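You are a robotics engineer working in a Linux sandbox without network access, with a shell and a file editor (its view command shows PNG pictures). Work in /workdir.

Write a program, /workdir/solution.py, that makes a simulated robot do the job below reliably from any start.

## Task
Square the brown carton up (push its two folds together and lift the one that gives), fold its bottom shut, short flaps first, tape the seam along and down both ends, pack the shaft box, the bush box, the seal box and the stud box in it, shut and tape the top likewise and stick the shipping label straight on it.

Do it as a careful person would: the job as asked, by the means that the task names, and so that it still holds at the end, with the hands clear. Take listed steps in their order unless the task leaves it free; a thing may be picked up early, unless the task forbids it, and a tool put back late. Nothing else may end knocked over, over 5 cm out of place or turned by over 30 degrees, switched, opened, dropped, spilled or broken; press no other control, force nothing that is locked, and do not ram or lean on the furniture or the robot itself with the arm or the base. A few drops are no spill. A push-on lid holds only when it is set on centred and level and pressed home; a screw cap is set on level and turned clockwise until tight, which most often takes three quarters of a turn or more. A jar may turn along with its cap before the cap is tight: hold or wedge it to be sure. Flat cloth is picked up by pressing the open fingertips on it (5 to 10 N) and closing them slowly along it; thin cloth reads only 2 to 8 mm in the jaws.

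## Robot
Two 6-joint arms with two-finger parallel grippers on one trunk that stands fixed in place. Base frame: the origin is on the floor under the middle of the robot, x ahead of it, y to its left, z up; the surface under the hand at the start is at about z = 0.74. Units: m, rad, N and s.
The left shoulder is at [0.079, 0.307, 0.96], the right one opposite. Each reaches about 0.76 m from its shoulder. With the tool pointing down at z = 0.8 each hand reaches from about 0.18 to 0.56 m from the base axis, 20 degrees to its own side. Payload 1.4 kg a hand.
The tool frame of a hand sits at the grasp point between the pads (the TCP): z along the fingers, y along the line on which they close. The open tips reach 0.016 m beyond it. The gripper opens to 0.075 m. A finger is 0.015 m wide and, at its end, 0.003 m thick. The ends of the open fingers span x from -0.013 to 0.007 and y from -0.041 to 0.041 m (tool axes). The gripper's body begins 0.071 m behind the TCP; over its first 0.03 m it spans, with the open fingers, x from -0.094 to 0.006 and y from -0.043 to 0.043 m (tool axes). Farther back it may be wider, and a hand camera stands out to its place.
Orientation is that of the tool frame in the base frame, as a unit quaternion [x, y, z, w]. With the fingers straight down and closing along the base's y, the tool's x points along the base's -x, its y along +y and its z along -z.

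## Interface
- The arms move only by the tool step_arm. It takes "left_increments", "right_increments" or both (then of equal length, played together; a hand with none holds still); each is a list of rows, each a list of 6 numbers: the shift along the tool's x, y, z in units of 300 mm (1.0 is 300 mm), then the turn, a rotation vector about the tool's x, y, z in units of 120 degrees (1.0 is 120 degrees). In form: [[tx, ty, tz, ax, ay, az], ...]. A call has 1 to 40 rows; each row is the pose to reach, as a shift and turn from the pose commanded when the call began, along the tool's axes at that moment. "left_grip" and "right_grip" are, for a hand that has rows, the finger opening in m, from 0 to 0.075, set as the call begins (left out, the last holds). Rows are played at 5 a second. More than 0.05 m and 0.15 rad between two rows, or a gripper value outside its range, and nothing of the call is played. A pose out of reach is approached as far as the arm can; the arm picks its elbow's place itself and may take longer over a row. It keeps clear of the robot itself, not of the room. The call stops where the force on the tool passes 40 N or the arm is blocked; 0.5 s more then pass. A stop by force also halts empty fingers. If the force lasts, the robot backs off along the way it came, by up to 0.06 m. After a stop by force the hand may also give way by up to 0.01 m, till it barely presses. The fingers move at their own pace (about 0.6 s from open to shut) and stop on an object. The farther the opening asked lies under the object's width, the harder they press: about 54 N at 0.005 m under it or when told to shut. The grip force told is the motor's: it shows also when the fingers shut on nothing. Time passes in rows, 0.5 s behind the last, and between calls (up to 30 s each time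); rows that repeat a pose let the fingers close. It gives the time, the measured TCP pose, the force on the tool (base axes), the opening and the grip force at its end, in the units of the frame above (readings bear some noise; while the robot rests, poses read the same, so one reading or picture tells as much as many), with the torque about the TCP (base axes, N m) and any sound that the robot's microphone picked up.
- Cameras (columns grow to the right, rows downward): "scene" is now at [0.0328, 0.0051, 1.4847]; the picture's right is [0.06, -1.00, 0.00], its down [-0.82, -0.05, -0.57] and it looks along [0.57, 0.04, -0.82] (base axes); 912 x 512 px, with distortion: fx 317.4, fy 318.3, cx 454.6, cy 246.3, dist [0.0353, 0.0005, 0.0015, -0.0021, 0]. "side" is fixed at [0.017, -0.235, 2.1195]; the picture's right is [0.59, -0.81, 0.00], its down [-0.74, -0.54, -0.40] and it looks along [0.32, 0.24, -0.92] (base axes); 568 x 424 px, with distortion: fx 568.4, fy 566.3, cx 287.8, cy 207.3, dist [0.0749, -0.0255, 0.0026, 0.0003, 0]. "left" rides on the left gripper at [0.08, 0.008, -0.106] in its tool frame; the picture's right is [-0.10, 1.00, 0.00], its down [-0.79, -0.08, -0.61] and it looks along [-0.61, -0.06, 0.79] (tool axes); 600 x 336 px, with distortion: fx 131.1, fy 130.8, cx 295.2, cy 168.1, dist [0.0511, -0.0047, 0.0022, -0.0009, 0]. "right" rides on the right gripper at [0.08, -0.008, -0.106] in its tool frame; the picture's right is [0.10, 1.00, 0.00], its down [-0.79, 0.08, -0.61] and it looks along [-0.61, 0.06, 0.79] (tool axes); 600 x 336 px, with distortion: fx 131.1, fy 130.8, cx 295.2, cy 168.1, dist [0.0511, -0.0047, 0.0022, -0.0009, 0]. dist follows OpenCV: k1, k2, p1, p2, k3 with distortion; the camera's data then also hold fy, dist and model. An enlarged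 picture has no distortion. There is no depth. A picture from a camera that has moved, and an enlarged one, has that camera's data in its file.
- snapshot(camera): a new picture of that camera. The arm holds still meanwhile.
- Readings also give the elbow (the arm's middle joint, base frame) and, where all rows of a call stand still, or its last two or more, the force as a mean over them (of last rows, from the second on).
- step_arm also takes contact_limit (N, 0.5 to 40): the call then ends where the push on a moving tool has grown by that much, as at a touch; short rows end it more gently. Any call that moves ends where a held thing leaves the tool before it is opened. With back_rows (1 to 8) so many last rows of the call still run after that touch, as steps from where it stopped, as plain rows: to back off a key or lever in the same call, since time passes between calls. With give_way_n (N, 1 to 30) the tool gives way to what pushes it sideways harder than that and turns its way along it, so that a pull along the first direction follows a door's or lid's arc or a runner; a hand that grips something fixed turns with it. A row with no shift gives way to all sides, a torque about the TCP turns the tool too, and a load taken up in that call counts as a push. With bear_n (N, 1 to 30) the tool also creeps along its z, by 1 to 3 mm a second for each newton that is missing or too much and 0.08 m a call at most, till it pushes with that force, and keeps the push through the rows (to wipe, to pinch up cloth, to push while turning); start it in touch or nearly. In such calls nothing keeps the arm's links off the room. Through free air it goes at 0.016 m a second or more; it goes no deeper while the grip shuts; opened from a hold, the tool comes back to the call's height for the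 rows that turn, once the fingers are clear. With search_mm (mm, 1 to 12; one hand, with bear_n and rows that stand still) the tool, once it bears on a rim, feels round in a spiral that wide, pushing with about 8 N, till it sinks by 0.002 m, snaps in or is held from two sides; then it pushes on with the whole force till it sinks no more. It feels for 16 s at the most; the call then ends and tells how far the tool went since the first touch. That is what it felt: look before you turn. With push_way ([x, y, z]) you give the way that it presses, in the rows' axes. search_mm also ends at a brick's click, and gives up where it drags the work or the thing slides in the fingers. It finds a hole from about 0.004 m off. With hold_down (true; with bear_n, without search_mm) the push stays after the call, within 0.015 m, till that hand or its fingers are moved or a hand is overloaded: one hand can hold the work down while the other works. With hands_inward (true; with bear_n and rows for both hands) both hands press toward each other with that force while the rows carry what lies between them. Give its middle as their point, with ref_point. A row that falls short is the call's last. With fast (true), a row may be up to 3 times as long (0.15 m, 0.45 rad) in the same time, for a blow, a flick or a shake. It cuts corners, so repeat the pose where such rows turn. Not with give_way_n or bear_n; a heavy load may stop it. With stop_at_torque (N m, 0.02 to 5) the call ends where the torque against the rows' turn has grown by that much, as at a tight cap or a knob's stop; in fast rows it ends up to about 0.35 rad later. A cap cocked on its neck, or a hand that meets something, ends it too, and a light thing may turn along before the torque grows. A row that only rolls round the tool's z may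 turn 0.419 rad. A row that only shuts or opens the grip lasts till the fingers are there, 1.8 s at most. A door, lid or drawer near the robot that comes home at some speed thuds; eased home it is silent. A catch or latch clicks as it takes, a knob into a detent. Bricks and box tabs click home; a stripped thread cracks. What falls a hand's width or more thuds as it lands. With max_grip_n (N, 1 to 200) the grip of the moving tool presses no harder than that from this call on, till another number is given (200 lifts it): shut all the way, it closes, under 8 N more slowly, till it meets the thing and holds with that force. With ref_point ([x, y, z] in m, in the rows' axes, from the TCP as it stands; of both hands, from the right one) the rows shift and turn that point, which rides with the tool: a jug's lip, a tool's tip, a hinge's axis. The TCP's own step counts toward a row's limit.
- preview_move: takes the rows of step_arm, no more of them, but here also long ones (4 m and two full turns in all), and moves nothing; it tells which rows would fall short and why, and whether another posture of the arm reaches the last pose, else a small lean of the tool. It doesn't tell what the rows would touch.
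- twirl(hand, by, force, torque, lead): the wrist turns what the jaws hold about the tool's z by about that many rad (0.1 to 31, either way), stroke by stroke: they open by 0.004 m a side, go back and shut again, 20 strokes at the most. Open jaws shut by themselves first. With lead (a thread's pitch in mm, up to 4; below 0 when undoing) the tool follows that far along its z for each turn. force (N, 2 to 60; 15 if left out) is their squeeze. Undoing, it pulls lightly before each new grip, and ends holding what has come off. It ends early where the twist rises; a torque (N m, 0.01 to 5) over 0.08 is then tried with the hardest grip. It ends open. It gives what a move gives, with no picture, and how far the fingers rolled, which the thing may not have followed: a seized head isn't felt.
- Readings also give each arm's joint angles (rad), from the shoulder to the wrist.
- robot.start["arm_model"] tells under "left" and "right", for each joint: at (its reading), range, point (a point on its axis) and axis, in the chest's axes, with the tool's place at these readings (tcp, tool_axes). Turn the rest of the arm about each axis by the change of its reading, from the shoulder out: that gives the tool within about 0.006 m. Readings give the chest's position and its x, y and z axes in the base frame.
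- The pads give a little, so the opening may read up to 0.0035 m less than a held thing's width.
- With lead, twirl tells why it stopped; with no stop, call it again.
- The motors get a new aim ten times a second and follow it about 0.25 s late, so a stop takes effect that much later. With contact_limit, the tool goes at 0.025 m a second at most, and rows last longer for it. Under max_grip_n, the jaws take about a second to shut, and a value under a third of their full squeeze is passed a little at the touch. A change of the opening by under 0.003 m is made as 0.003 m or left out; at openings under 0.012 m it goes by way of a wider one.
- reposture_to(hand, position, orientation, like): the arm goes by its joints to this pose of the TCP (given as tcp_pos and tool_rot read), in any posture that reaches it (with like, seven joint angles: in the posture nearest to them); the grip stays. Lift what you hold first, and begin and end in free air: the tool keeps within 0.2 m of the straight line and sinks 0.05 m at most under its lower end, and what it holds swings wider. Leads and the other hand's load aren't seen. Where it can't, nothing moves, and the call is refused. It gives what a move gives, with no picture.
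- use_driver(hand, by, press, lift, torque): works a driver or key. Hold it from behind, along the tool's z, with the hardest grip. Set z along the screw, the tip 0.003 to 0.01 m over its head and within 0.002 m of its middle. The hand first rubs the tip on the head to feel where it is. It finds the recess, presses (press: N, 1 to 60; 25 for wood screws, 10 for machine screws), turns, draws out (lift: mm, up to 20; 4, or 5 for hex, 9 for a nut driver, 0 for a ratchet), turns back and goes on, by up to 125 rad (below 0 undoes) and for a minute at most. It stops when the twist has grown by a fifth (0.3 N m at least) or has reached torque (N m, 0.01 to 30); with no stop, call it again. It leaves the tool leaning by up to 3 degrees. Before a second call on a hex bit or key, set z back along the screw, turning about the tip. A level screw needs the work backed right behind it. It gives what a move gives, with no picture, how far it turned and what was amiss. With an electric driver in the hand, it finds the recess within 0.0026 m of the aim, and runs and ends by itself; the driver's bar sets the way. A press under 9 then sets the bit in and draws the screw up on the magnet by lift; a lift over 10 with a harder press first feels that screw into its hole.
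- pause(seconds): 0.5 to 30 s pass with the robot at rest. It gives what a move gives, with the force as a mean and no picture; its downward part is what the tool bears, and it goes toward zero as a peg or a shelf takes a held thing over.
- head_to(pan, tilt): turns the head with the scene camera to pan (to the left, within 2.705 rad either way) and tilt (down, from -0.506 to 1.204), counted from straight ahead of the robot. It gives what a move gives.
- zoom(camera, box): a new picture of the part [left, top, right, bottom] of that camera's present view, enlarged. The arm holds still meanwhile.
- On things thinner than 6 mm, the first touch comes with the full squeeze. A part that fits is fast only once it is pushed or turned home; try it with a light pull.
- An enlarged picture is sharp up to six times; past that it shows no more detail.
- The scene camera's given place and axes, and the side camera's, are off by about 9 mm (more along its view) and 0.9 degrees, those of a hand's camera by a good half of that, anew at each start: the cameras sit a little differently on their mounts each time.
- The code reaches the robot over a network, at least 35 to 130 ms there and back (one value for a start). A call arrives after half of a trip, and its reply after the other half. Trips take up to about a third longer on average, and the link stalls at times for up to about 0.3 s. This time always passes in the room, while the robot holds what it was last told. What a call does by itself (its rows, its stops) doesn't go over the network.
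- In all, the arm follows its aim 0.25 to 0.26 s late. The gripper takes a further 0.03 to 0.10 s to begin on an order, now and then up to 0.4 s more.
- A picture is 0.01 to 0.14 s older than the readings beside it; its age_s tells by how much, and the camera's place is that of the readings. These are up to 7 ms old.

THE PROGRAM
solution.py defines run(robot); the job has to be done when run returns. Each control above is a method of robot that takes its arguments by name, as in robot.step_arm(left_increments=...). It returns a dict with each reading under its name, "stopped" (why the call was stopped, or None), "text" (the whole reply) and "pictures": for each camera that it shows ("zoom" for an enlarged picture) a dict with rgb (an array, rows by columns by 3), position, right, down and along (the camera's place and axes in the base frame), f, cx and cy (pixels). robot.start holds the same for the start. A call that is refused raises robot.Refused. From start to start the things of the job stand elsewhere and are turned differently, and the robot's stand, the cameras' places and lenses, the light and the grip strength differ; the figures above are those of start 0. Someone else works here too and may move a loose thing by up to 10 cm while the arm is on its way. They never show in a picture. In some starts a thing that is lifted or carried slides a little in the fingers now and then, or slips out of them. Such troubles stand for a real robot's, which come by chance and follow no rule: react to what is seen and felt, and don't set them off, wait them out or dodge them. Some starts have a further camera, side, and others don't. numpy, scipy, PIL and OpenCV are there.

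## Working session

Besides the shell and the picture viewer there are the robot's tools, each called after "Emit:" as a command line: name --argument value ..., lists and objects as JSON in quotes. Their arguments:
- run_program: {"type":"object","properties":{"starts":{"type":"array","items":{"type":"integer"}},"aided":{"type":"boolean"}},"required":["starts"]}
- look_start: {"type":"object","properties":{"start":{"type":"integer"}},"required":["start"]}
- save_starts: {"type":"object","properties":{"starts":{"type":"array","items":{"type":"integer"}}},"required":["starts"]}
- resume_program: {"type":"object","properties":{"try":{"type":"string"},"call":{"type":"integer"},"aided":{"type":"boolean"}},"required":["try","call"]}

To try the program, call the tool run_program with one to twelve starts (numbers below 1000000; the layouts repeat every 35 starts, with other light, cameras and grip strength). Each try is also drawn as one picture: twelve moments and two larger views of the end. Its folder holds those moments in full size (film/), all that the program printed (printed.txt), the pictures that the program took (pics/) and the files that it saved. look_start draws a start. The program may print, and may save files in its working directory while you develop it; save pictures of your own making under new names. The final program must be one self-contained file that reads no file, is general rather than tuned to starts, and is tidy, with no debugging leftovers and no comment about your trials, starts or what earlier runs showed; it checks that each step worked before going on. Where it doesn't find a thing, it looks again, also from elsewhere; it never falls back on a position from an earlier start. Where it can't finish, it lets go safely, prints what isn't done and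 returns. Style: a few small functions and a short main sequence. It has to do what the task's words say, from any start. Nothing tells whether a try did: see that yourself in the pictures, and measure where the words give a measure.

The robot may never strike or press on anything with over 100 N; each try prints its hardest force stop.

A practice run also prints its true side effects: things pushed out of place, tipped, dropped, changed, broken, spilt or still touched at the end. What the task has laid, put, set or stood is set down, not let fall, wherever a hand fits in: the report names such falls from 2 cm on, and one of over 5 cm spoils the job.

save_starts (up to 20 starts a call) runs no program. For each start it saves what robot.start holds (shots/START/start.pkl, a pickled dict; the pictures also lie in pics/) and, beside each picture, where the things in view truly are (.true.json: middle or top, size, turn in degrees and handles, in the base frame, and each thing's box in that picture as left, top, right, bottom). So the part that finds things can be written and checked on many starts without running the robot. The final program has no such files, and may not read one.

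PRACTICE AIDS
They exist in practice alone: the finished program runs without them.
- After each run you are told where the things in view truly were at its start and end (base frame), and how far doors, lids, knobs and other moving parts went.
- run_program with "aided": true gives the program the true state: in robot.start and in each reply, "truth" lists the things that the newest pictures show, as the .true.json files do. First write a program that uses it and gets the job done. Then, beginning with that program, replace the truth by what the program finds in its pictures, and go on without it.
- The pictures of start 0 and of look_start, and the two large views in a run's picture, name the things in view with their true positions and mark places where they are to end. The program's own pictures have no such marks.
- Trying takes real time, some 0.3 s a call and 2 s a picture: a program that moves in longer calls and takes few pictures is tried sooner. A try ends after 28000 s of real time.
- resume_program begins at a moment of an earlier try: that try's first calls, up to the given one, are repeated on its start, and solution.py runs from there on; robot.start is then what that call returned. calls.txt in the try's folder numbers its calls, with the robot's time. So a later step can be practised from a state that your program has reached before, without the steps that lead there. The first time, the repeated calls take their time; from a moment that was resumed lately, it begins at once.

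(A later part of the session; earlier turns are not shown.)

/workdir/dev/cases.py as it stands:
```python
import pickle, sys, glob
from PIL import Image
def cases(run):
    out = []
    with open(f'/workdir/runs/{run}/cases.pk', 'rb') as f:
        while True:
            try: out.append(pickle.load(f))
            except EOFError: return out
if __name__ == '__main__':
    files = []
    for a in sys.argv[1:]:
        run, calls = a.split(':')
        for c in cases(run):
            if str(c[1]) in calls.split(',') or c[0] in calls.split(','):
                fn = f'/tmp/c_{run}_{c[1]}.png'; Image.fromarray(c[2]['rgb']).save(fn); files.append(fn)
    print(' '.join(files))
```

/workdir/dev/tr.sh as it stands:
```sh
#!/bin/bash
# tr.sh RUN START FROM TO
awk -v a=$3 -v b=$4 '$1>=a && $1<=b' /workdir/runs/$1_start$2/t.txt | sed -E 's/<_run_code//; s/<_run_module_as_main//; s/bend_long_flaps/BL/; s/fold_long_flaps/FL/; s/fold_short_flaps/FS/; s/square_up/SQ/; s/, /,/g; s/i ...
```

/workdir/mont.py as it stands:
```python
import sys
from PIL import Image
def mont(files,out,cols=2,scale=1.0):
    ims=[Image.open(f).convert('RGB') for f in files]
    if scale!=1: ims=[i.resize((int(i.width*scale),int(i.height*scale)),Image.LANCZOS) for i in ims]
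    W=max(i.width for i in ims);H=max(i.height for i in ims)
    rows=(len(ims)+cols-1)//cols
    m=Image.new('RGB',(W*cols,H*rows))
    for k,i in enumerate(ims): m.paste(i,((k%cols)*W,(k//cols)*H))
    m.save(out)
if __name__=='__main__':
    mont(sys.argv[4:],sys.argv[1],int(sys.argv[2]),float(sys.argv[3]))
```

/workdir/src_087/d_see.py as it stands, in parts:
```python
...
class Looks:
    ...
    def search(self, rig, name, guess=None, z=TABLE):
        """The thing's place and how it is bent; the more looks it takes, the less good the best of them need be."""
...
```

```bash
cd /workdir; diff <(sed -n '/^def hold_down/,/^def tape_right_end/p' runs/084_start105/solution.py) <(sed -n '/^def hold_down/,/^def tape_right_end/p' runs/087_start162/solution.py); sed -n 90,140p dev/aid.py; cat src/c_things.py; sed -n '/^def hand_balls/,/^def clearance/p;/^def aim/,/^def /p;/^def tip/,/^def pushing/p' src/a_kin.py
```

```text
    G = rig.at('right') @ np.linalg.inv(TAPING_GRASP)
    x = truth(rig).get('red tape gun')
    if not x: return None
    c = put(G, [0, 0, 0.029]); h = put(G, [-0.0935, -0.0168, 0.029])
    R = Rotation.align_vectors([np.subtract(x['handles'][0], x['centre']), G[:3, 2]], [h - c, G[:3, 2]], weights=[100, 0.001])[0].as_matrix()
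    return np.array(x['centre']) + R @ (put(G, ROLLER) - c), put(G, ROLLER)
def find_roller(rig, guess, least):
    r = _roller(rig, guess, least); keep_case(rig, 'roller', rig.picture, guess); g = true_gun(rig)
    if g and r: log('   roller off', np.round(1000 * r[0] @ (r[1] - g[0])))
    return r
def turn_report(rig, stage):
    f = true_tube(truth(rig)); C, p, a = stage
    return f and (put(np.linalg.inv(C), f['c']), round(f['s']), 'axis', C[:3, :3].T @ f['a'], [put(np.linalg.inv(C), tip_of(rig.at(h))) - p for h in HANDS])
def roller_report(rig, C, end):
    g = true_gun(rig); t = truth(rig, False); f = true_tube(t)
    if g is None: return ''
    mm = lambda p: ((put(np.linalg.inv(C), p) - (CREASE[end] + 0.0035) * Z) * 1000).round().astype(int).tolist()
    return f"true {mm(g[0])} read {mm(g[1])} box {mm(f['c'])[:2] if f else ''}"
def case(rig, name, point, radius):
    look(rig, np.asarray(point, float), radius)
    keep_case(rig, name, rig.picture)

import inspect
SNAP = {'bend', 'bend_short_flaps', 'hold_label', 'roll', 'hold_down', 'lower_box', 'take_label', 'press_label', 'turn_over', 'leave'}
_traced = Rig.call
def _trace(self, name, **k):
    r = _traced(self, name, **k)
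    if name not in ('step_arm', 'pause'): return r
    who = [f.function for f in inspect.stack(0)[1:12] if f.function not in ('call', 'play', 'move', '<lambda>', '<genexpr>', 'run', '<module>')]
    t = {x['name'].replace('brown carton ', ''): x for x in r.get('truth', [])}; f = true_tube(t) or true_tube(self.seen)
    C = flat(*f['c'][:2], np.degrees(np.arctan2(-f['l'][0], f['l'][1]))) if f else pose()
    mm = lambda p: np.round(np.asarray(p) * 1000).astype(int).tolist()
    hands = ' '.join(f"{h[0].upper()}{mm(put(np.linalg.inv(C), tip_of(self.at(h))))}F{np.round(C[:3, :3].T @ self.force(h)).astype(int).tolist()}o{1000 * self.opening(h):.0f}" for h in HANDS if h + '_increments' in k or name == 'pause')
    things = ' '.join(f"{n[:4]}{mm(t[n]['centre'])}/{t[n]['yaw']:.0f}/{t[n]['tilt']}" for n in (*BOXES, 'shipping label', 'red tape gun') if n in t and np.linalg.norm(np.subtract(t[n]['centre'], self.__dict__.setdefault('was', {}).get(n, 0))) > 0.0015 and not self.was.update({n: t[n]['centre']}))
    print(self.n, f"{r['time']:.0f}", '<'.join(who[:3]), f"C{mm(f['c']) if f else ''}/{yaw_of(C):.0f}/{np.degrees(np.arccos(min(1, abs(f['a'][2])))) if f else 0:.0f}", flaps({a: b for a, b in t.items() if a[:2] != 'le' or 'flap' in a if a[:7] != 'right w'}), hands, things, r.get('heard') or '', (r['stopped'] or '')[:70], file=open('t.txt', 'a'))
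    if SNAP & set(who[:3]) and 'travel' not in who and self.n - getattr(self, 'snapped', 0) > 3:
        hand = 'right' if 'roll' in who or {'take_label', 'hold_label'} & set(who) else 'left'
        point = tip_of(self.at(hand)) if {'slide_box', 'take_label', 'hold_label', 'press_label'} & set(who) else put(C, [0, 0, f['c'][2] - TABLE + 0.05])
        keep = self.now.get('truth'); case(self, 'snap', point, 0.2); self.snapped = self.n
    return r
Rig.call = _trace


# ---------------------------------------------------------------- the things

# The carton's frame lies on the table under the middle of its walls, x across it and y along its seam.
LENGTH, WIDTH, DEPTH, FLAP = 0.122, 0.087, 0.0505, 0.086   # half sizes of the walls, and a flap's length
CREASE = {'bottom': FLAP + 2 * DEPTH, 'top': 2 * DEPTH + 0.002}   # height of the long creases with that end up
BOXES = {'shaft box': (0.096, 0.052, 0.05), 'bush box': (0.072, 0.046, 0.034),
         'seal box': (0.056, 0.05, 0.026), 'stud box': (0.084, 0.032, 0.028)}
SHAPES = {name: [([-a / 2, -b / 2, 0], [a / 2, b / 2, c])] for name, (a, b, c) in BOXES.items()}
SHAPES.update({
    'gun': [([-0.154, -0.03, 0.01], [-0.02, -0.004, 0.048]), ([-0.02, -0.05, 0], [0.096, 0.063, 0.058]),
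            ([0.09, -0.064, 0], [0.154, -0.015, 0.058])],
    'feeder': [([-0.087, -0.069, 0], [0.069, 0.069, 0.083])],
    'tipped': [([-0.137, -0.125, 0], [0.137, 0.125, 0.178])]})
for end, height in CREASE.items():
    walls = ([-0.09, -0.125, 0], [0.09, 0.125, height + 0.003])
    SHAPES[end + ' shut'] = [walls]
    SHAPES[end + ' ajar'] = [(walls[0], [0.09, 0.125, height + 0.06])]
    SHAPES[end + ' open'] = SHAPES[end + ' folded'] = [([-0.09, -0.125, 0], [0.09, 0.125, height + FLAP])]

# The gun's frame lies under its middle as it rests on its side, x from the handle toward the roller.
ROLLER, HANDLE = np.array([0.141, -0.05, 0.029]), np.array([-0.05, -0.0168, 0.025])
GUN_BALLS = np.vstack([rod([-0.14, -0.0168, 0.029], [-0.03, -0.0168, 0.029], 0.018, 6),
                       rod([0.141, -0.05, 0.013], [0.141, -0.05, 0.045], 0.0125, 3),
                       rod([0.08, -0.03, 0.013], [0.125, -0.04, 0.013], 0.012, 3)]
                      + [rod([0.04 + 0.033 * np.cos(a), 0.0075 + 0.033 * np.sin(a), 0.024],
                             [0.04 + 0.033 * np.cos(a), 0.0075 + 0.033 * np.sin(a), 0.035], 0.024, 2)
                         for a in np.arange(8) * np.pi / 4])


def balls_of(name, T=np.eye(4)):
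    """Balls that fill the gun or a box, whose frame is T."""
    if name == 'gun':
        balls = GUN_BALLS
    else:
        a, b, c = BOXES[name]
        balls = np.vstack([rod([0.012 - a / 2, y, z], [a / 2 - 0.012, y, z], 0.013, 4)
                           for y in (0.012 - b / 2, b / 2 - 0.012) for z in (0.013, c - 0.012)])
    return np.c_[put(T, balls[:, :3]), balls[:, 3]]


def note(rig, name, T, shape=None):
    """Keeps where a thing is, for the arms to go round it."""
    rig.places[name] = T
    rig.blocks[name] = [block(T, *corners) for corners in SHAPES[shape or name]]
    rig.shape = shape or rig.shape
    return T


def note_tube(rig, C, shear):
    """Keeps where the carton lies on its long wall, opened by this angle."""
    reach = 2 * WIDTH * turn(X, -shear) @ -Y
    rig.places['carton'] = C
    rig.blocks['carton'] = [block(C, [-0.137, min(0, reach[1]) - LENGTH, 0], [0.137, max(0, reach[1]) + LENGTH, max(0.014, reach[2] + 0.005)])]
    return C, shear
def aim(azimuth, lean=0, side=0, roll=0):
    """Tool pointing down, then leant toward the azimuth, with the camera on the other side, and toward its left."""
    return turn(Z, azimuth) @ turn(X, side) @ turn(Y, -lean) @ axes(-Z, -X) @ turn(Z, roll)


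def tip(p, R):
def tip(p, R):
    """Tool pose with the fingertips at p."""
    return pose(np.asarray(p, float) - 0.016 * R[:, 2], R)


def tip_of(T):
    return put(T, 0.016 * Z)


def gap(A, B):
    return np.linalg.norm(A[:3, 3] - B[:3, 3]), Rotation.from_matrix(A[:3, :3].T @ B[:3, :3]).magnitude()


def near(A, B, distance, degrees):
    return gap(A, B)[0] < distance and gap(A, B)[1] < np.radians(degrees)


def between(A, B, s):
    step = Rotation.from_matrix(A[:3, :3].T @ B[:3, :3]).as_rotvec()
    return pose(A[:3, 3] + s * (B[:3, 3] - A[:3, 3]), A[:3, :3] @ Rotation.from_rotvec(s * step).as_matrix())


# ---------------------------------------------------------------- the arms

LOW = np.array([-1.9, -1.536, 0.51, -1.536, -1.536, -2.059])
HIGH = np.array([1.9, 2.059, 3.054, 1.536, 1.536, 2.059])
STIFFNESS = np.array([80., 80, 80, 10, 10, 10])
UPPER, FORE, CRANK, WRIST, PALM = 0.264, 0.2522, 0.2402, 0.0739, np.array([0.044, 0, 0.1664])


def shoulder(hand):
    return np.array([0.06, 0.3 * SIGN[hand], 0.96])


def joints(hand, T):
    """Joint angles for a tool pose; out of reach, those of the stretched arm."""
    p = put(T, -PALM) - shoulder(hand)
    yaw = np.arctan2(p[1], p[0])
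    x, _, z = (turn(Z, -np.degrees(yaw)) @ T[:3, :3]).T
    pitch = (np.arctan2(z[0], z[2]) + 0.5) % (2 * np.pi) - 0.5
    r, h = np.hypot(p[0], p[1]) - 0.02 - WRIST * np.sin(pitch), p[2] - WRIST * np.cos(pitch)
    c = np.clip((r * r + h * h - UPPER ** 2 - FORE ** 2) / (2 * UPPER * FORE), -1, 1)
    lift = np.arctan2(r, h) - np.arctan2(FORE * np.sqrt(1 - c * c), UPPER + FORE * c)
    elbow = np.arccos(c) + CRANK
    x0 = np.array([np.cos(pitch), 0, -np.sin(pitch)])
    roll = np.arctan2(np.cross(x0, x) @ z, x0 @ x)
    return np.array([yaw, lift, elbow, pitch - lift - elbow, np.arcsin(np.clip(z[1], -1, 1)), roll])


def margin(hand, poses):
    """Least distance of the joints from their limits over these poses."""
    q = np.array([joints(hand, T) for T in np.reshape(poses, (-1, 4, 4))])
    return min((q - LOW).min(), (HIGH - q).min())


def chain(hand, q):
    """Shoulder, elbow, both wrist points and the wrist's motor, and the tool pose, for rows of joint angles."""
    yaw, lift, elbow, pitch, swing, roll = np.atleast_2d(q).T
    out = np.column_stack([np.cos(yaw), np.sin(yaw), 0 * yaw])
    points = [shoulder(hand) + 0.02 * out]
    for length, a in ((UPPER, lift), (FORE, lift + elbow - CRANK), (WRIST, lift + elbow + pitch),
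                      (0.056, lift + elbow + pitch - np.pi / 2)):
        points.append(points[-1] + length * (np.sin(a)[:, None] * out + np.cos(a)[:, None] * Z))
    R = (Rotation.from_euler('ZYX', np.column_stack([yaw, lift + elbow + pitch, -swing]))
         * Rotation.from_rotvec(roll[:, None] * Z)).as_matrix()
    T = np.tile(np.eye(4), (len(yaw), 1, 1))
    T[:, :3, :3], T[:, :3, 3] = R, points[3] + R @ PALM
    return np.stack(points, 1), T


def tool(hand, q):
    return chain(hand, q)[1][0]


def within(hand, T):
    """The pose T or, where a joint would pass its limit, the nearest one that has the fingertips in the same place."""
    def miss(q):
        S = tool(hand, q)
        return np.r_[30 * (tip_of(S) - tip_of(T)), Rotation.from_matrix(S[:3, :3].T @ T[:3, :3]).as_rotvec()]

    if margin(hand, T) > 0.015:
        return T
    return tool(hand, least_squares(miss, np.clip(joints(hand, T), LOW + 0.03, HIGH - 0.03), bounds=(LOW + 0.02, HIGH - 0.02), max_nfev=20).x)


def jacobian(hand, q, point):
    T = chain(hand, np.vstack([q, q + 1e-5 * np.eye(6)]))[1]
    places = (T @ np.linalg.inv(T[0]) @ np.r_[point, 1])[:, :3]
    return (places[1:] - places[0]).T / 1e-5


def lead_for(hand, T, force, point=None):
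    """How far the commands of the soft joints must lead for the hand to push with this force."""
    return jacobian(hand, joints(hand, T), tip_of(T) if point is None else point).T @ force / STIFFNESS


def force_of(hand, T, lead, point=None):
    weight = np.array([1, 1, 1, 3, 3, 3.])
    J = jacobian(hand, joints(hand, T), tip_of(T) if point is None else point)
    return np.linalg.lstsq(J.T * weight[:, None], STIFFNESS * lead * weight, rcond=None)[0]


def leading(hand, T, lead):
    """The command that is ahead of T by this lead, but not so far that the arm counts as blocked."""
    q = joints(hand, T)
    return tool(hand, np.clip(q + lead * min(1, 0.115 / (gap(tool(hand, q + lead), T)[0] + 1e-9)), LOW + 0.02, HIGH - 0.02))


def pushing(hand, T, force):
def hand_balls(opening):
    balls = [rod([x, -0.027, -0.084], [x, 0.027, -0.084], 0.017, 3) for x in (-0.01, -0.044, -0.078)]
    balls += [rod([-0.044, 0, -0.12], [-0.044, 0, -0.15], 0.032, 2), rod([0.01, 0, -0.128], [0.06, 0, -0.125], 0.009, 4),
              rod([0.09, 0, -0.123], [0.09, 0, -0.123], 0.025, 1)]
    for side in (1, -1):
        near, far = side * (opening / 2 + 0.002), side * (opening / 2 + 0.011)
        balls += [rod([0, near, 0.011], [-0.002, far, -0.06], 0.005, 6),
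                  rod([-0.004, near, 0.011], [-0.079, far, -0.063], 0.005, 7)]
    return np.vstack(balls)


def arm_balls(hand, q, riding):
    """Balls of the arm and of all that rides with its tool, for rows of joint angles."""
    points, T = chain(hand, q)
    parts = []
    for link, radius, shares in ((0, 0.045, (0.4, 0.6, 0.8, 1)), (1, 0.04, (0.15, 0.3, 0.45, 0.6, 0.75, 0.9)), (2, 0.038, (0, 0.5, 1)),
                                 (3, 0.033, (1,))):
        for s in shares:
            parts.append(np.c_[points[:, link] + s * (points[:, link + 1] - points[:, link]), np.full(len(T), radius)])
    carried = np.einsum('nij,bj->nbi', T[:, :3, :3], riding[:, :3]) + T[:, None, :3, 3]
    radii = np.broadcast_to(riding[:, 3:], carried.shape[:2] + (1,))
    return np.concatenate([np.stack(parts, 1), np.concatenate([carried, radii], 2)], 1)


def block(T, low, high):
    """An obstacle that spans from low to high in the frame T."""
    return T @ pose(np.add(low, high) / 2), np.subtract(high, low) / 2


def clearance(balls, blocks, others=None):
```

```bash
cd /workdir; dev/tr.sh 087 165 226 262 200; echo; dev/tr.sh 087 153 726 741 200; echo; dev/tr.sh 087 164 358 372 200
```

```text
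226 403 travel<BL<FL C[422,-79,876]/49/0 bw=92 lbf=97 rbf=102 L[122,2,256]F[0,0,0]o0
227 404 track<BL<FL C[422,-79,876]/49/0 bw=92 lbf=97 rbf=102 R[-104,-4,231]F[6,-1,-3]o40
228 405 track<BL<FL C[422,-79,876]/49/0 bw=92 lbf=97 rbf=102 L[103,2,251]F[0,0,1]o0
229 405 track<bend<BL C[426,-75,876]/50/0 bw=92 lbf=97 rbf=102 L[94,0,254]F[0,0,1]o0 R[-95,1,223]F[4,0,-2]o40
231 407 track<bend<BL C[427,-75,877]/50/0 bbf=8 bw=92 lbf=97 rbf=102 L[78,1,255]F[-3,0,0]o0 R[-93,0,225]F[5,0,-1]o40
232 408 track<bend<BL C[426,-75,877]/50/1 bbf=19 bw=92 fbf=4 lbf=97 rbf=102 L[63,1,253]F[-6,-1,-2]o0 R[-92,-2,226]F[6,0,0]o40
233 409 track<bend<BL C[426,-76,876]/50/0 bbf=33 bw=92 fbf=4 lbf=97 rbf=102 L[48,1,245]F[-6,-1,-3]o0 R[-92,-1,227]F[5,0,0]o40
234 410 track<bend<BL C[426,-76,876]/50/0 bbf=53 bw=92 fbf=4 lbf=97 rbf=102 L[33,0,231]F[-6,-1,-4]o0 R[-92,-1,227]F[5,0,0]o40
236 411 track<bend<BL C[426,-76,876]/50/0 bbf=68 bw=92 fbf=4 lbf=97 rbf=102 L[25,0,217]F[-5,-1,-5]o0 R[-92,-1,227]F[5,0,-1]o40
237 412 track<bend<BL C[426,-76,876]/50/0 bbf=80 bw=92 fbf=4 lbf=97 rbf=102 L[20,-1,204]F[-5,-1,-5]o0 R[-93,1,225]F[4,0,0]o40
238 413 track<bend<BL C[426,-76,876]/51/0 bbf=91 bw=92 fbf=4 lbf=97 rbf=102 L[10,-2,194]F[-3,0,-5]o0 R[-92,1,225]F[4,0,-1]o40
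239 414 BL<FL<attempt C[427,-75,876]/50/0 bbf=91 bw=92 fbf=2 lbf=97 rbf=102 L[13,-1,190]F[0,0,-10]o0
240 416 track<BL<FL C[426,-75,876]/50/0 bbf=91 bw=92 lbf=97 rbf=102 R[-107,2,252]F[-3,0,2]o40
241 416 track<bend<BL C[426,-75,876]/50/0 bbf=91 bw=92 lbf=97 rbf=102 L[15,-2,191]F[0,0,-11]o0 R[-104,-1,255]F[0,0,0]o40
243 418 track<bend<BL C[427,-74,876]/50/0 bbf=91 bw=92 fbf=8 lbf=97 rbf=102 L[10,-1,191]F[-2,0,-11]o0 R[-87,-2,253]F[2,0,0]o40
244 419 track<bend<BL C[431,-70,876]/50/0 bbf=91 btf=6 bw=92 fbf=11 lbf=97 rbf=102 L[10,0,191]F[-4,0,-11]o0 R[-83,1,244]F[7,0,-1]o40
245 420 track<bend<BL C[437,-62,876]/50/1 bbf=91 btf=11 bw=92 fbf=10 lbf=97 rbf=102 L[9,-1,190]F[-5,0,-11]o0 R[-84,2,229]F[8,0,-2]o40
246 421 track<bend<BL C[442,-55,875]/50/1 bbf=91 btf=16 bw=92 fbf=9 lbf=97 rbf=102 L[-1,-1,190]F[-7,0,-12]o0 R[-82,2,225]F[10,0,-2]o40
248 422 track<bend<BL C[465,-13,876]/55/0 bbf=63 bw=92 lbf=97 rbf=102 L[-77,23,155]F[-2,1,-3]o0 R[-89,-3,235]F[3,0,0]o40
249 423 track<bend<BL C[463,-6,876]/54/0 bbf=53 bw=92 lbf=98 rbf=102 L[-64,1,149]F[0,0,1]o0 R[-96,-9,215]F[1,0,-1]o40
250 424 track<bend<BL C[466,-2,876]/53/0 bbf=53 bw=92 fbf=2 lbf=97 rbf=102 L[-62,-1,147]F[1,0,1]o0 R[-109,-12,196]F[1,0,-3]o40
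251 424 track<bend<BL C[470,2,876]/53/0 bbf=53 bw=92 fbf=3 lbf=97 rbf=102 L[-66,-1,147]F[0,0,1]o0 R[-111,-11,193]F[1,0,-3]o40
253 426 BL<FL<attempt C[469,1,876]/53/0 bbf=53 btf=4 bw=92 fbf=4 lbf=97 rbf=102 R[-121,-8,183]F[1,0,-10]o40
254 431 BL<FL<attempt C[469,1,876]/53/0 bbf=53 btf=4 bw=92 fbf=4 lbf=97 rbf=102 L[-66,0,148]F[0,0,1]o0 R[-121,-8,182]F[0,0,-10]o40
255 434 BL<FL<attempt C[469,1,876]/53/0 bbf=53 btf=4 bw=92 lbf=97 rbf=102 L[-4,-16,274]F[0,0,0]o0 R[-181,-9,271]F[0,0,0]o40
256 439 travel<retire<FL C[469,1,876]/53/0 bbf=53 btf=4 bw=92 lbf=97 rbf=102 L[341,593,243]F[0,0,0]o0
257 443 travel<retire<FL C[469,1,876]/53/0  R[-665,-170,244]F[0,0,0]o40
259 452 travel<take_flap<swing_to C[470,2,876]/53/0 bbf=53 bw=92 lbf=97 rbf=102 L[-83,44,287]F[0,0,0]o70
260 452 track<take_flap<swing_to C[470,2,876]/53/0 bbf=53 bw=92 lbf=97 rbf=102 L[-83,45,271]F[0,0,0]o70
261 453 track<take_flap<swing_to C[470,2,876]/53/0 bbf=53 bw=92 lbf=97 rbf=102 L[-84,43,253]F[-1,-1,-1]o70
262 455 grip<take_flap<swing_to C[474,0,877]/50/0 bbf=53 bw=92 lbf=97 rbf=102 L[-90,43,252]F[0,-1,0]o3

726 1252 travel<take_flap<swing_to C[502,47,792]/66/0 bbf=90 btf=24 bw=92 fbf=90 lbf=90 ltf=91 rtf=88 L[87,49,206]F[0,-1,0]o70
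727 1253 track<take_flap<swing_to C[502,47,792]/66/0 bbf=90 btf=24 bw=92 fbf=90 lbf=90 ltf=91 rtf=88 L[86,48,193]F[0,-1,-1]o70
728 1254 track<take_flap<swing_to C[502,47,792]/66/0 bbf=90 btf=24 bw=92 fbf=90 lbf=90 ltf=91 rtf=88 L[87,49,163]F[0,-1,-1]o70
729 1256 grip<take_flap<swing_to C[502,46,792]/67/0 bbf=90 btf=24 bw=92 fbf=90 lbf=90 ltf=91 rtf=88 L[89,49,163]F[0,0,0]o3 bush[565,-14,764]/-21/0 seal[496,53,758]/-15/4 stud[479,2,760]/157/3
730 1257 track<swing_to<FL C[502,45,792]/67/0 bbf=90 btf=24 bw=92 fbf=90 lbf=90 ltf=91 rtf=88 L[90,50,163]F[0,0,0]o3
731 1258 track<swing_to<FL C[502,46,793]/67/0 bbf=90 btf=24 bw=92 fbf=90 lbf=90 ltf=91 rtf=88 L[93,49,163]F[0,0,0]o3
732 1258 track<swing_to<FL C[502,46,793]/67/0 bbf=90 btf=24 bw=92 fbf=90 lbf=90 ltf=91 rtf=88 L[94,48,163]F[1,0,0]o3 seal[497,54,759]/-15/4
733 1259 track<swing_to<FL C[503,46,793]/66/0 bbf=90 btf=24 bw=92 fbf=90 lbf=90 ltf=91 rtf=88 L[94,50,163]F[1,-1,0]o3
734 1260 track<swing_to<FL C[503,47,793]/66/0 bbf=90 btf=24 bw=92 fbf=90 lbf=90 ltf=91 rtf=88 L[94,49,164]F[2,-1,0]o3 stud[479,4,760]/157/3
735 1261 track<swing_to<FL C[503,47,793]/66/0 bbf=90 btf=24 bw=92 fbf=90 ftf=-2 lbf=90 ltf=91 rtf=88 L[95,48,163]F[3,-1,0]o3
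736 1262 grip<leave_flap<swing_to C[503,48,792]/67/0 bbf=90 btf=24 bw=92 fbf=90 lbf=90 ltf=91 rtf=88 L[109,45,167]F[1,0,0]o50
737 1263 shift<leave_flap<swing_to C[503,48,792]/67/0 bbf=90 btf=24 bw=92 fbf=90 lbf=90 ltf=91 rtf=88 L[108,43,183]F[0,2,2]o50
738 1264 track<leave_flap<swing_to C[503,47,792]/67/0 btf=24 bw=92 fbf=90 lbf=90 ltf=91 rtf=88 L[103,47,213]F[0,2,2]o50
739 1265 track<leave_flap<swing_to C[503,47,792]/67/0 btf=24 bw=92 fbf=90 lbf=90 ltf=91 rtf=88 L[102,47,218]F[0,1,1]o50
741 1267 travel<take_flap<swing_to C[503,48,792]/67/0 bbf=90 btf=24 bw=92 fbf=90 lbf=90 ltf=91 rtf=88 L[87,47,206]F[0,0,0]o70

358 611 travel<take_flap<swing_to C[406,-92,876]/53/0 bw=91 lbf=92 rbf=95 L[79,47,287]F[0,1,1]o70
359 612 track<take_flap<swing_to C[406,-92,876]/53/0 bw=91 lbf=92 rbf=95 L[80,47,273]F[0,1,0]o70
360 613 track<take_flap<swing_to C[406,-92,876]/53/0 bw=91 lbf=92 rbf=95 L[80,49,248]F[0,1,1]o70
361 614 grip<take_flap<swing_to C[400,-102,877]/55/0 bw=92 lbf=92 rbf=95 L[94,48,248]F[0,1,0]o3
362 615 track<swing_to<FL C[401,-103,877]/54/0 bw=92 lbf=92 rbf=95 L[96,47,249]F[0,0,0]o3
363 616 track<swing_to<FL C[403,-102,877]/53/0 bw=92 lbf=92 rbf=95 L[95,48,248]F[0,0,0]o3
364 617 track<swing_to<FL C[405,-102,877]/53/1 bw=92 lbf=92 rbf=95 L[96,47,250]F[0,0,0]o3
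365 617 track<swing_to<FL C[407,-100,877]/53/1 bw=92 lbf=92 rbf=95 L[96,47,250]F[1,-1,-1]o3
366 618 track<swing_to<FL C[410,-100,877]/53/0 bw=92 lbf=92 rbf=95 L[97,47,249]F[1,-1,-1]o3
367 619 track<swing_to<FL C[413,-99,877]/53/0 bw=92 lbf=92 rbf=95 L[95,47,249]F[1,-1,-1]o3
368 621 grip<leave_flap<swing_to C[411,-100,876]/53/0 bw=92 lbf=92 rbf=95 L[99,46,249]F[0,-1,0]o50
369 622 shift<leave_flap<swing_to C[411,-100,876]/53/0 bw=92 lbf=92 rbf=95 L[98,46,265]F[0,1,1]o50
370 623 track<leave_flap<swing_to C[411,-100,876]/53/0 bw=92 lbf=92 rbf=95 L[96,48,297]F[0,1,1]o50
371 624 track<leave_flap<swing_to C[411,-100,876]/53/0 bw=92 lbf=92 rbf=95 L[94,47,301]F[0,1,1]o50
```

```bash
cd /workdir; cat > /tmp/nb.py <<'E'
import glob,re,sys
for d in sorted(glob.glob('/workdir/runs/08[347]_start*')):
    rows=[l for l in open(d+'/t.txt') if 'bend<bend_long_flaps' in l or 'bend_long_flaps<fold' in l]
    out=[];seen=0;k=0
    for l in rows:
        if 'track<bend_long_flaps' in l:
            k+=1
        if k==3 and 'track<bend<' in l:
            f=re.search(r'fbf=(-?\d+)',l); R=re.search(r'R\[(-?\d+), (-?\d+), (-?\d+)\]F\[(-?\d+), (-?\d+), (-?\d+)\]',l); b=re.search(r'btf=(-?\d+)',l)
            out.append(f"{f[1] if f else 0}:{R[1]},{R[3]}/{R[4]},{R[6]}"+(f"b{b[1]}" if b else ''))
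    if out: print(d[-12:].replace('start',''),' '.join(out))
E
python3 /tmp/nb.py; dev/tr.sh 087 165 318 330 200
```

```text
/083_63 0:-91,257/0,0 11:-76,252/3,-1 24:-59,249/6,-3 38:-43,240/5,-3 51:-33,230/6,-5 70:-22,212/4,-5 83:-19,198/3,-5 90:-19,191/3,-5
/083_67 0:-97,256/2,-1b3 10:-79,254/5,-2 22:-65,249/6,-3b4 35:-52,241/6,-4b4 48:-40,232/7,-6b5 68:-30,217/5,-7b5 86:-25,200/4,-7b5 90:-25,195/5,-9b5
/083_71 0:-95,257/0,0 10:-77,257/4,-1 24:-58,251/5,-2 36:-45,243/5,-3 50:-32,232/4,-5 65:-21,217/3,-5 79:-16,201/2,-5 89:-15,189/1,-5
/083_72 0:-91,258/1,0 9:-73,254/3,0 22:-59,249/6,-2 38:-43,240/5,-2 49:-33,231/5,-4 68:-24,217/5,-5 85:-19,200/4,-6 91:-16,194/4,-7
/083_73 0:-91,256/1,0 10:-74,255/5,-2 25:-56,249/6,-3 37:-43,242/6,-4 52:-29,230/4,-5 68:-20,213/3,-4 81:-16,199/2,-5 88:-16,191/1,-5
/083_78 0:-93,259/2,-1 11:-73,253/4,-1 24:-57,250/6,-2 36:-43,242/5,-3 49:-30,232/5,-5 65:-20,217/4,-5 80:-15,200/2,-5 87:-14,192/1,-5
/083_86 0:-94,257/2,-1 10:-78,254/4,-1 22:-64,250/7,-3 37:-48,242/6,-3 50:-36,231/6,-5 68:-26,215/4,-4 82:-20,201/4,-5 90:-18,192/4,-6
/083_90 0:-92,256/0,1 11:-74,255/3,0 24:-58,253/6,-3 38:-42,244/5,-4 52:-30,232/4,-5 68:-21,216/2,-6 85:-16,198/1,-5 90:-16,192/0,-5
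084_105 0:-98,256/1,0 10:-80,255/4,-1 23:-65,248/6,-2 37:-52,241/6,-4 52:-40,230/6,-5 71:-31,215/5,-6 90:-27,197/4,-6 90:-25,196/5,-8
084_111 0:-93,256/2,-1 10:-73,255/3,0 21:-61,250/6,-3 35:-47,241/6,-3 49:-36,232/6,-5 68:-26,217/5,-6 86:-21,200/5,-6 90:-19,196/6,-8
084_112 0:-94,255/0,1 9:-76,257/5,-1 24:-56,250/6,-3 37:-42,242/5,-3 50:-29,232/4,-5 67:-19,216/2,-5 80:-15,202/2,-5 90:-15,191/1,-5
084_117 0:-91,256/1,0b4 10:-74,254/3,0b3 20:-62,249/6,-2b5 31:-52,240/7,-4b7 46:-40,231/7,-6b7 70:-28,214/5,-6b7 86:-24,199/4,-6b7 90:-22,194/4,-7b7
084_120 0:-96,256/3,-1 11:-75,256/5,-2 23:-62,250/7,-3 37:-48,242/6,-4 51:-35,232/6,-5 70:-26,216/5,-5 88:-21,199/4,-5 90:-20,196/5,-8
084_123 0:-89,258/1,0 11:-73,253/3,-1 24:-58,249/6,-3 38:-42,239/5,-3 52:-29,228/4,-4 68:-20,213/3,-4 82:-16,198/2,-4 88:-16,191/1,-4
084_126 0:-95,259/1,0 9:-77,254/4,-1 22:-62,249/6,-3 36:-47,240/5,-3 48:-36,232/5,-5 67:-25,215/4,-5 83:-20,199/3,-5 90:-19,192/2,-5
084_131 0:-93,257/0,0 10:-76,255/4,-1 24:-59,250/6,-3 39:-43,241/5,-3 51:-32,232/5,-5 71:-22,214/3,-5 86:-18,199/2,-6 90:-18,194/2,-7
/084_87 0:-92,256/0,0 10:-78,254/4,-1 23:-63,250/7,-3 38:-47,241/6,-4 52:-34,231/6,-5 70:-25,215/5,-6 87:-20,199/4,-6 90:-18,195/5,-7
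/084_93 0:-97,257/1,0b4 9:-79,255/4,-1b3 14:-75,244/6,-2b8 15:-75,230/8,-3b13 16:-74,224/9,-3b17 16:-75,212/13,-5b18 14:-82,194/13,-7b18 8:-99,184/5,-3b5
087_145 0:-92,259/2,-1b2 11:-76,251/5,-1 25:-57,249/6,-3 39:-42,240/5,-3 51:-32,231/4,-5b2 68:-22,214/3,-5b2 83:-18,198/2,-5 89:-17,191/1,-5
087_149 0:-95,256/2,-1 11:-77,254/3,-1 22:-64,249/6,-2b2 35:-51,242/6,-3b4 50:-40,232/6,-5b4 70:-29,216/4,-5b4 88:-23,200/3,-6b4 90:-23,196/5,-9b4
087_151 0:-93,256/2,-1 11:-74,254/4,-2 24:-57,251/7,-3 37:-43,242/6,-4 52:-30,230/5,-5 67:-20,215/3,-5 80:-16,200/2,-5 89:-13,191/1,-5
087_153 0:-94,258/0,0 10:-80,254/4,-1 24:-63,248/6,-3 36:-51,241/6,-4b3 50:-39,231/5,-5b3 70:-28,213/3,-5b3 85:-24,197/2,-5b3 90:-24,193/2,-5b2
087_159 0:-92,256/2,-1 11:-73,256/4,-1 23:-57,251/5,-2 35:-44,243/5,-4 48:-33,233/5,-5 64:-23,218/4,-6 80:-16,200/2,-6 88:-15,191/1,-5
087_162 0:-96,257/1,0 11:-79,254/4,-1 24:-63,250/6,-2 37:-49,243/6,-4 52:-37,231/5,-5 69:-28,216/4,-5 85:-24,199/3,-5 90:-23,193/3,-6
087_164 0:-89,255/0,0 12:-67,260/3,-1 24:-51,254/4,-3 36:-37,245/3,-4 49:-25,233/2,-5 62:-14,218/0,-5 74:-9,202/-1,-5 80:-8,195/0,-6
087_165 0:-104,255/0,0 8:-87,253/2,0 11:-83,244/7,-1b6 10:-84,229/8,-2b11 9:-82,225/10,-2b16 0:-89,235/3,0 0:-96,215/1,-1 2:-109,196/1,-3 3:-111,193/1,-3
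087_167 0:-95,256/1,0 10:-76,254/4,-1 22:-64,248/7,-3 35:-51,240/7,-4b3 49:-42,231/7,-6b3 73:-31,214/6,-6b3 88:-23,201/4,-6b3 90:-19,198/4,-8b3
087_169 0:-91,259/1,-1 10:-76,251/3,-1 23:-59,250/6,-3 38:-44,241/5,-4 51:-34,231/5,-5 69:-22,214/4,-6 84:-18,198/2,-6 90:-18,192/2,-6
087_170 0:-94,257/0,0 10:-76,256/4,-1 24:-60,250/6,-3 39:-44,241/5,-4 53:-33,231/5,-5 70:-23,216/4,-6 88:-19,198/3,-6 90:-18,195/4,-7
318 542 BL<FL<attempt C[477,-12,876]/52/0 bbf=54 btf=6 bw=92 lbf=97 rbf=102 L[-8,-13,272]F[0,0,0]o0 R[-185,-5,272]F[0,0,0]o40
319 547 travel<retire<FL C[477,-12,876]/52/0 bbf=54 btf=6 bw=92 lbf=97 rbf=102 L[342,612,242]F[0,0,1]o0
320 551 travel<retire<FL C[477,-12,876]/52/0  R[-657,-162,245]F[0,0,0]o40
322 560 travel<take_flap<swing_to C[478,-11,876]/52/0 bbf=54 bw=92 lbf=97 rbf=102 L[-82,43,287]F[0,0,0]o70
323 560 track<take_flap<swing_to C[478,-11,876]/52/0 bbf=54 bw=92 lbf=97 rbf=102 L[-82,43,274]F[0,0,0]o70
324 562 track<take_flap<swing_to C[478,-11,876]/52/0 bbf=54 bw=92 lbf=97 rbf=102 L[-87,44,251]F[0,-1,-1]o70
325 563 grip<take_flap<swing_to C[482,-12,877]/50/1 bbf=53 bw=92 lbf=97 rbf=102 L[-90,43,249]F[0,0,0]o2
326 564 track<swing_to<FL C[474,-27,877]/49/1 bbf=53 bw=92 lbf=97 rbf=102 L[-91,44,249]F[-1,0,-1]o2
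327 565 track<swing_to<FL C[462,-43,879]/49/1 bbf=53 bw=92 lbf=97 rbf=102 L[-92,43,250]F[-1,0,0]o2
328 566 track<swing_to<FL C[449,-57,879]/49/1 bbf=53 bw=92 lbf=97 rbf=102 L[-93,43,250]F[-1,0,-1]o2
329 567 track<swing_to<FL C[437,-74,879]/49/1 bbf=53 bw=92 lbf=97 rbf=102 L[-92,43,251]F[-1,0,-1]o2
330 568 track<swing_to<FL C[424,-89,879]/49/2 bbf=53 bw=92 lbf=97 rbf=102 L[-92,44,251]F[-1,0,-2]o2
```

```bash
cd /workdir; python3 - <<'E'
import sys; sys.path.insert(0,'dev')
from cases import cases
print([(c[0],c[1]) for c in cases('087_start165') if 225<c[1]<260])
E
f=$(python3 dev/cases.py 087_start165:230,235,242,247,252); echo $f; python3 mont.py v/a.png 2 0.9 $f
```

```text
[('snap', 230), ('snap', 235), ('snap', 242), ('snap', 247), ('snap', 252), ('fit bottom folded', 258)]
/tmp/c_087_start165_230.png /tmp/c_087_start165_235.png /tmp/c_087_start165_242.png /tmp/c_087_start165_247.png /tmp/c_087_start165_252.png
```

View /workdir/v/a.png

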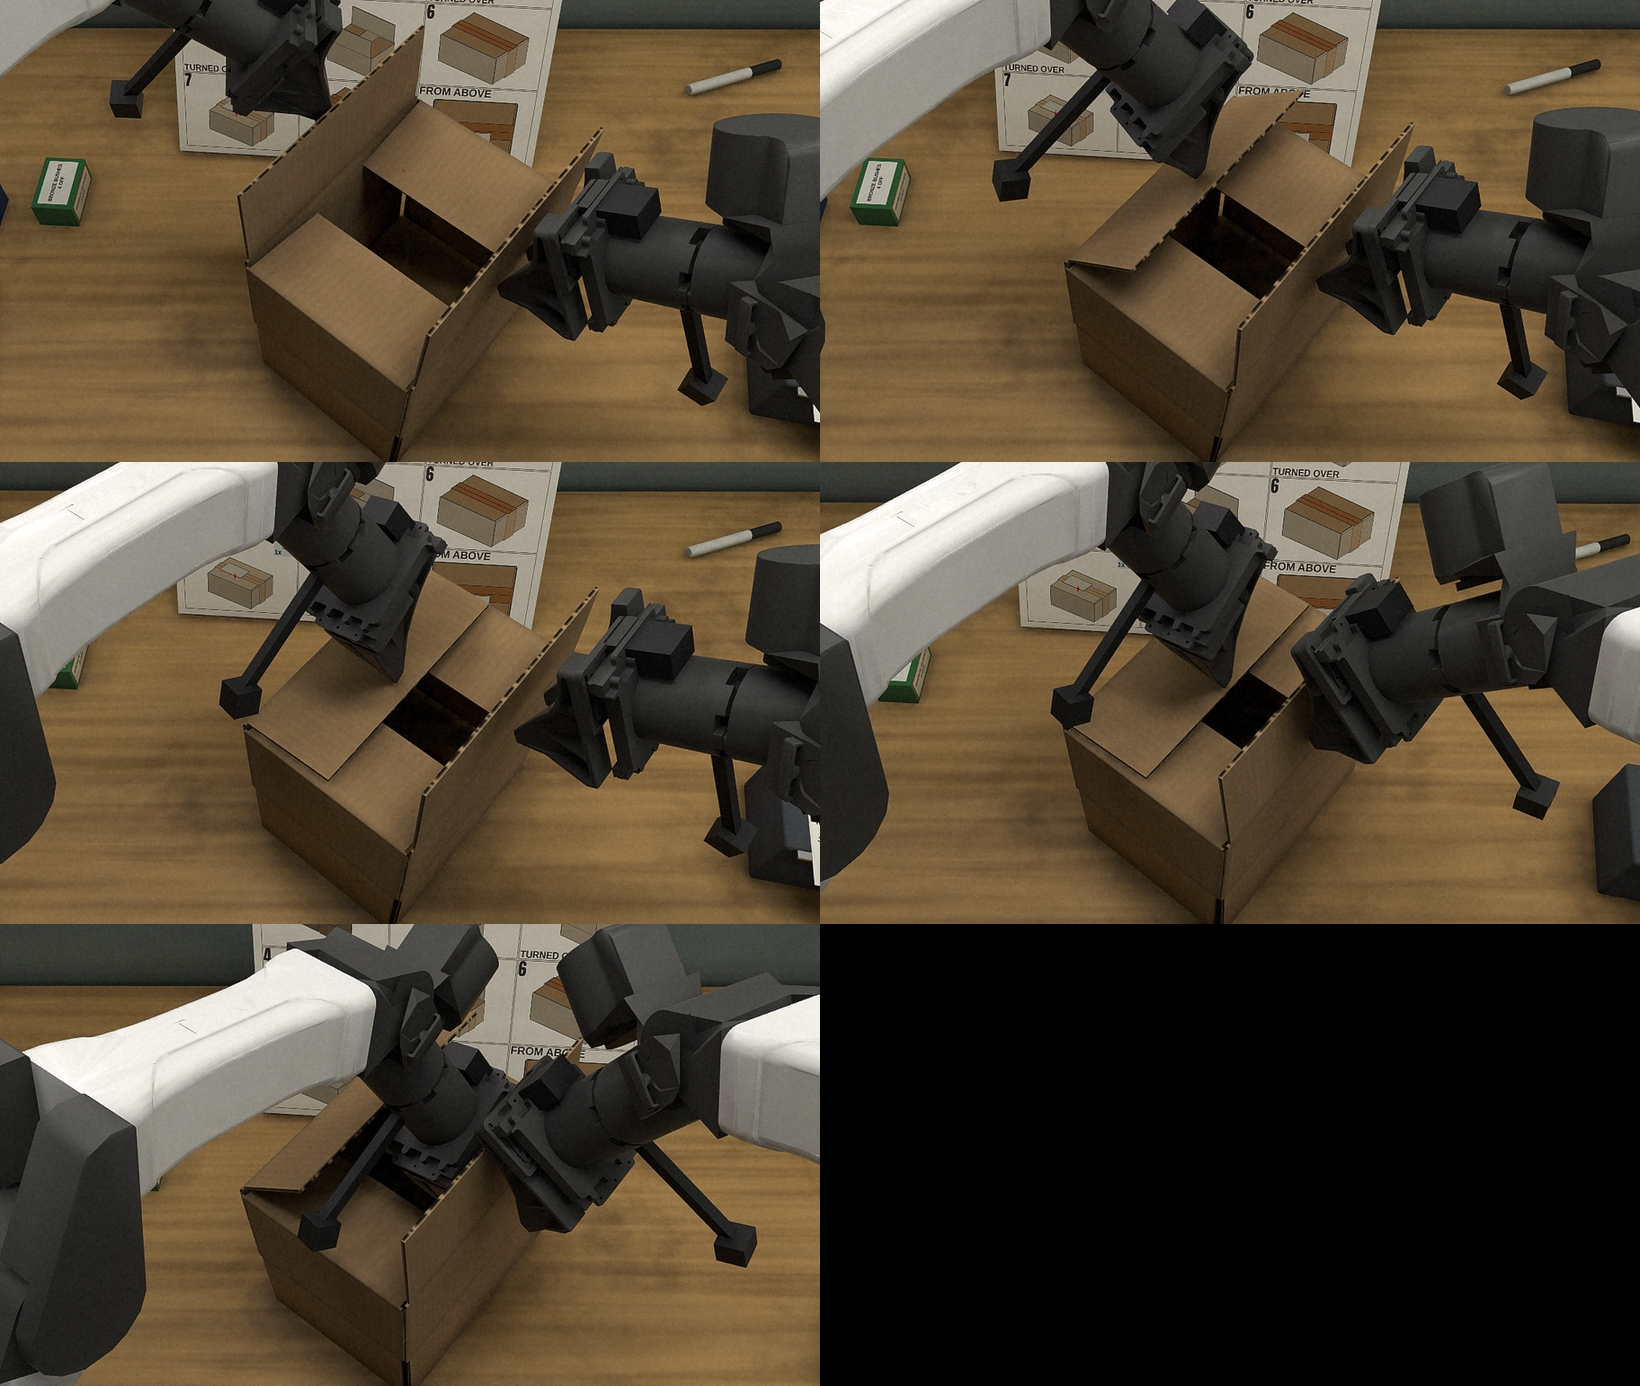

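```bash
cd /workdir; dev/tr.sh 087 165 292 316 200 | sed -E 's/ (bw|lbf|rbf)=[0-9]+//g'; dev/tr.sh 084 93 235 300 200 | grep -n 'bend<BL' | sed -E 's/ (bw|lbf|rbf)=[0-9]+//g' | tail -34
```

```text
293 509 travel<BL<FL C[423,-92,876]/48/0 bbf=53 R[-125,-5,253]F[1,0,0]o40
294 515 travel<BL<FL C[423,-92,876]/48/0 bbf=53 btf=4 L[56,1,257]F[-1,-1,-1]o0
295 516 track<BL<FL C[423,-92,876]/48/0 bbf=53 btf=4 R[-104,-4,230]F[4,-1,-3]o40
296 517 track<BL<FL C[423,-92,876]/48/0 bbf=53 btf=4 L[43,1,233]F[0,0,1]o0
297 518 track<bend<BL C[428,-89,876]/49/0 bbf=53 btf=4 L[33,-1,238]F[0,0,0]o0 R[-96,0,222]F[1,0,0]o40
299 519 track<bend<BL C[429,-87,876]/50/0 bbf=65 btf=4 L[21,0,223]F[-2,0,-2]o0 R[-95,-1,227]F[2,0,0]o40
300 520 track<bend<BL C[429,-87,876]/50/0 bbf=83 btf=4 L[15,-1,202]F[-2,0,-4]o0 R[-95,-1,227]F[1,0,0]o40
301 521 track<bend<BL C[428,-87,876]/49/0 bbf=90 btf=4 L[16,-2,194]F[-2,0,-5]o0 R[-95,-1,227]F[1,0,0]o40
302 522 BL<FL<attempt C[428,-87,876]/49/0 bbf=91 btf=4 L[17,-1,192]F[-1,0,-11]o0
303 523 track<BL<FL C[428,-87,876]/49/0 bbf=91 btf=4 R[-111,-1,252]F[-1,0,1]o40
304 524 track<bend<BL C[428,-87,876]/49/0 bbf=91 btf=4 L[17,-1,191]F[-1,0,-11]o0 R[-106,-1,256]F[2,0,-1]o40
306 525 track<bend<BL C[428,-89,876]/50/0 bbf=91 btf=3 fbf=8 L[14,0,192]F[-3,-1,-12]o0 R[-87,-1,255]F[4,0,-1]o40
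307 526 track<bend<BL C[430,-86,876]/50/0 bbf=91 btf=5 fbf=12 L[10,-1,192]F[-5,-1,-12]o0 R[-83,2,240]F[7,0,-2]o40
308 527 track<bend<BL C[438,-76,875]/50/1 bbf=91 btf=13 fbf=10 ftf=-3 L[8,-1,191]F[-6,-1,-12]o0 R[-84,0,231]F[9,0,-2]o40
309 528 track<bend<BL C[445,-68,875]/50/2 bbf=91 btf=18 fbf=12 L[-4,-1,190]F[-7,-1,-12]o0 R[-81,-1,228]F[10,1,-2]o40
311 530 track<bend<BL C[463,-32,876]/54/0 bbf=83 btf=4 L[-73,19,143]F[-1,1,-1]o0 R[-88,0,227]F[4,0,0]o40
312 531 track<bend<BL C[469,-23,876]/54/0 bbf=54 btf=5 L[-65,9,147]F[0,0,1]o0 R[-91,-8,221]F[1,0,-1]o40
313 532 track<bend<BL C[471,-21,876]/53/0 bbf=54 btf=6 fbf=3 L[-60,6,149]F[0,0,0]o0 R[-108,-3,194]F[1,0,-3]o40
314 533 track<bend<BL C[477,-13,876]/52/0 bbf=54 fbf=2 L[-71,3,149]F[0,0,0]o0 R[-115,-6,190]F[0,0,-2]o40
316 534 BL<FL<attempt C[477,-12,876]/52/0 bbf=54 btf=6 R[-141,4,166]F[0,0,-5]o40
1:235 412 track<bend<BL C[485,-21,876]/65/0 bbf=91 btf=8 fbf=14 L[10,0,189]F[-4,0,-11]o0 R[-75,-4,244]F[6,0,-2]o40
2:236 413 track<bend<BL C[488,-14,875]/65/1 bbf=91 btf=13 fbf=15 L[10,0,188]F[-4,-1,-12]o0 R[-75,1,230]F[8,0,-3]o40
3:238 414 track<bend<BL C[492,-5,874]/65/1 bbf=91 btf=17 fbf=16 L[5,-1,187]F[-6,-2,-12]o0 R[-74,-4,224]F[9,0,-3]o40
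4:239 414 track<bend<BL C[492,-4,874]/64/1 bbf=91 btf=18 fbf=16 L[3,-2,187]F[-7,-2,-13]o0 R[-75,-4,212]F[13,0,-5]o40
5:240 415 track<bend<BL C[493,-3,874]/64/1 bbf=91 btf=18 fbf=14 L[-1,-2,187]F[-8,-3,-13]o0 R[-82,0,194]F[13,0,-7]o40
6:242 416 track<bend<BL C[512,48,876]/67/0 bbf=53 btf=5 fbf=8 L[-71,18,143]F[-3,0,-4]o0 R[-99,0,184]F[5,0,-3]o40
31:270 479 track<bend<BL C[483,-28,876]/65/0 bbf=53 btf=5 fbf=5 L[34,-1,235]F[0,0,0]o0 R[-87,-3,223]F[2,0,-1]o40
32:272 480 track<bend<BL C[484,-26,876]/65/0 bbf=63 btf=6 fbf=5 L[25,1,224]F[-2,-1,-3]o0 R[-86,-7,227]F[2,0,0]o40
33:273 481 track<bend<BL C[484,-25,876]/65/0 bbf=82 btf=6 fbf=5 L[17,0,201]F[-2,-1,-4]o0 R[-87,-7,227]F[1,0,0]o40
34:274 482 track<bend<BL C[484,-26,876]/65/0 bbf=90 btf=6 fbf=5 L[17,0,191]F[-2,-1,-5]o0 R[-87,-6,226]F[0,0,0]o40
37:278 485 track<bend<BL C[484,-26,876]/65/0 bbf=91 btf=6 fbf=5 L[19,0,189]F[-1,-1,-12]o0 R[-94,-7,258]F[0,0,0]o40
38:280 486 track<bend<BL C[483,-28,876]/65/0 bbf=91 btf=4 fbf=11 ftf=2 L[17,1,189]F[-3,-1,-12]o0 R[-77,-4,254]F[4,0,-2]o40
39:281 487 track<bend<BL C[485,-23,876]/65/0 bbf=90 btf=7 fbf=18 L[13,0,189]F[-6,-2,-12]o0 R[-71,-4,241]F[7,0,-3]o40
40:282 488 track<bend<BL C[489,-14,875]/65/1 bbf=91 btf=13 fbf=21 ftf=-4 L[10,-1,188]F[-7,-2,-13]o0 R[-70,-4,232]F[9,0,-4]o40
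41:284 489 track<bend<BL C[492,-8,874]/65/1 bbf=91 btf=18 fbf=30 ftf=-3 L[5,-2,187]F[-8,-3,-13]o0 R[-62,-4,227]F[9,0,-5]o40
42:285 490 track<bend<BL C[492,-8,874]/65/1 bbf=91 btf=18 fbf=49 ftf=-3 L[4,-2,187]F[-8,-3,-14]o0 R[-51,-4,218]F[9,0,-7]o40
43:286 491 track<bend<BL C[492,-8,874]/65/1 bbf=91 btf=18 fbf=60 ftf=-3 L[4,-3,187]F[-8,-3,-14]o0 R[-47,-3,211]F[9,-1,-11]o40
44:288 492 track<bend<BL C[491,-8,875]/65/1 bbf=91 btf=16 fbf=79 L[3,-3,187]F[-8,-3,-14]o0 R[-44,-4,201]F[7,-1,-12]o40
45:289 493 track<bend<BL C[489,-13,875]/65/1 bbf=91 btf=14 fbf=89 L[4,-3,188]F[-7,-2,-13]o0 R[-42,-5,197]F[7,-1,-12]o40
```

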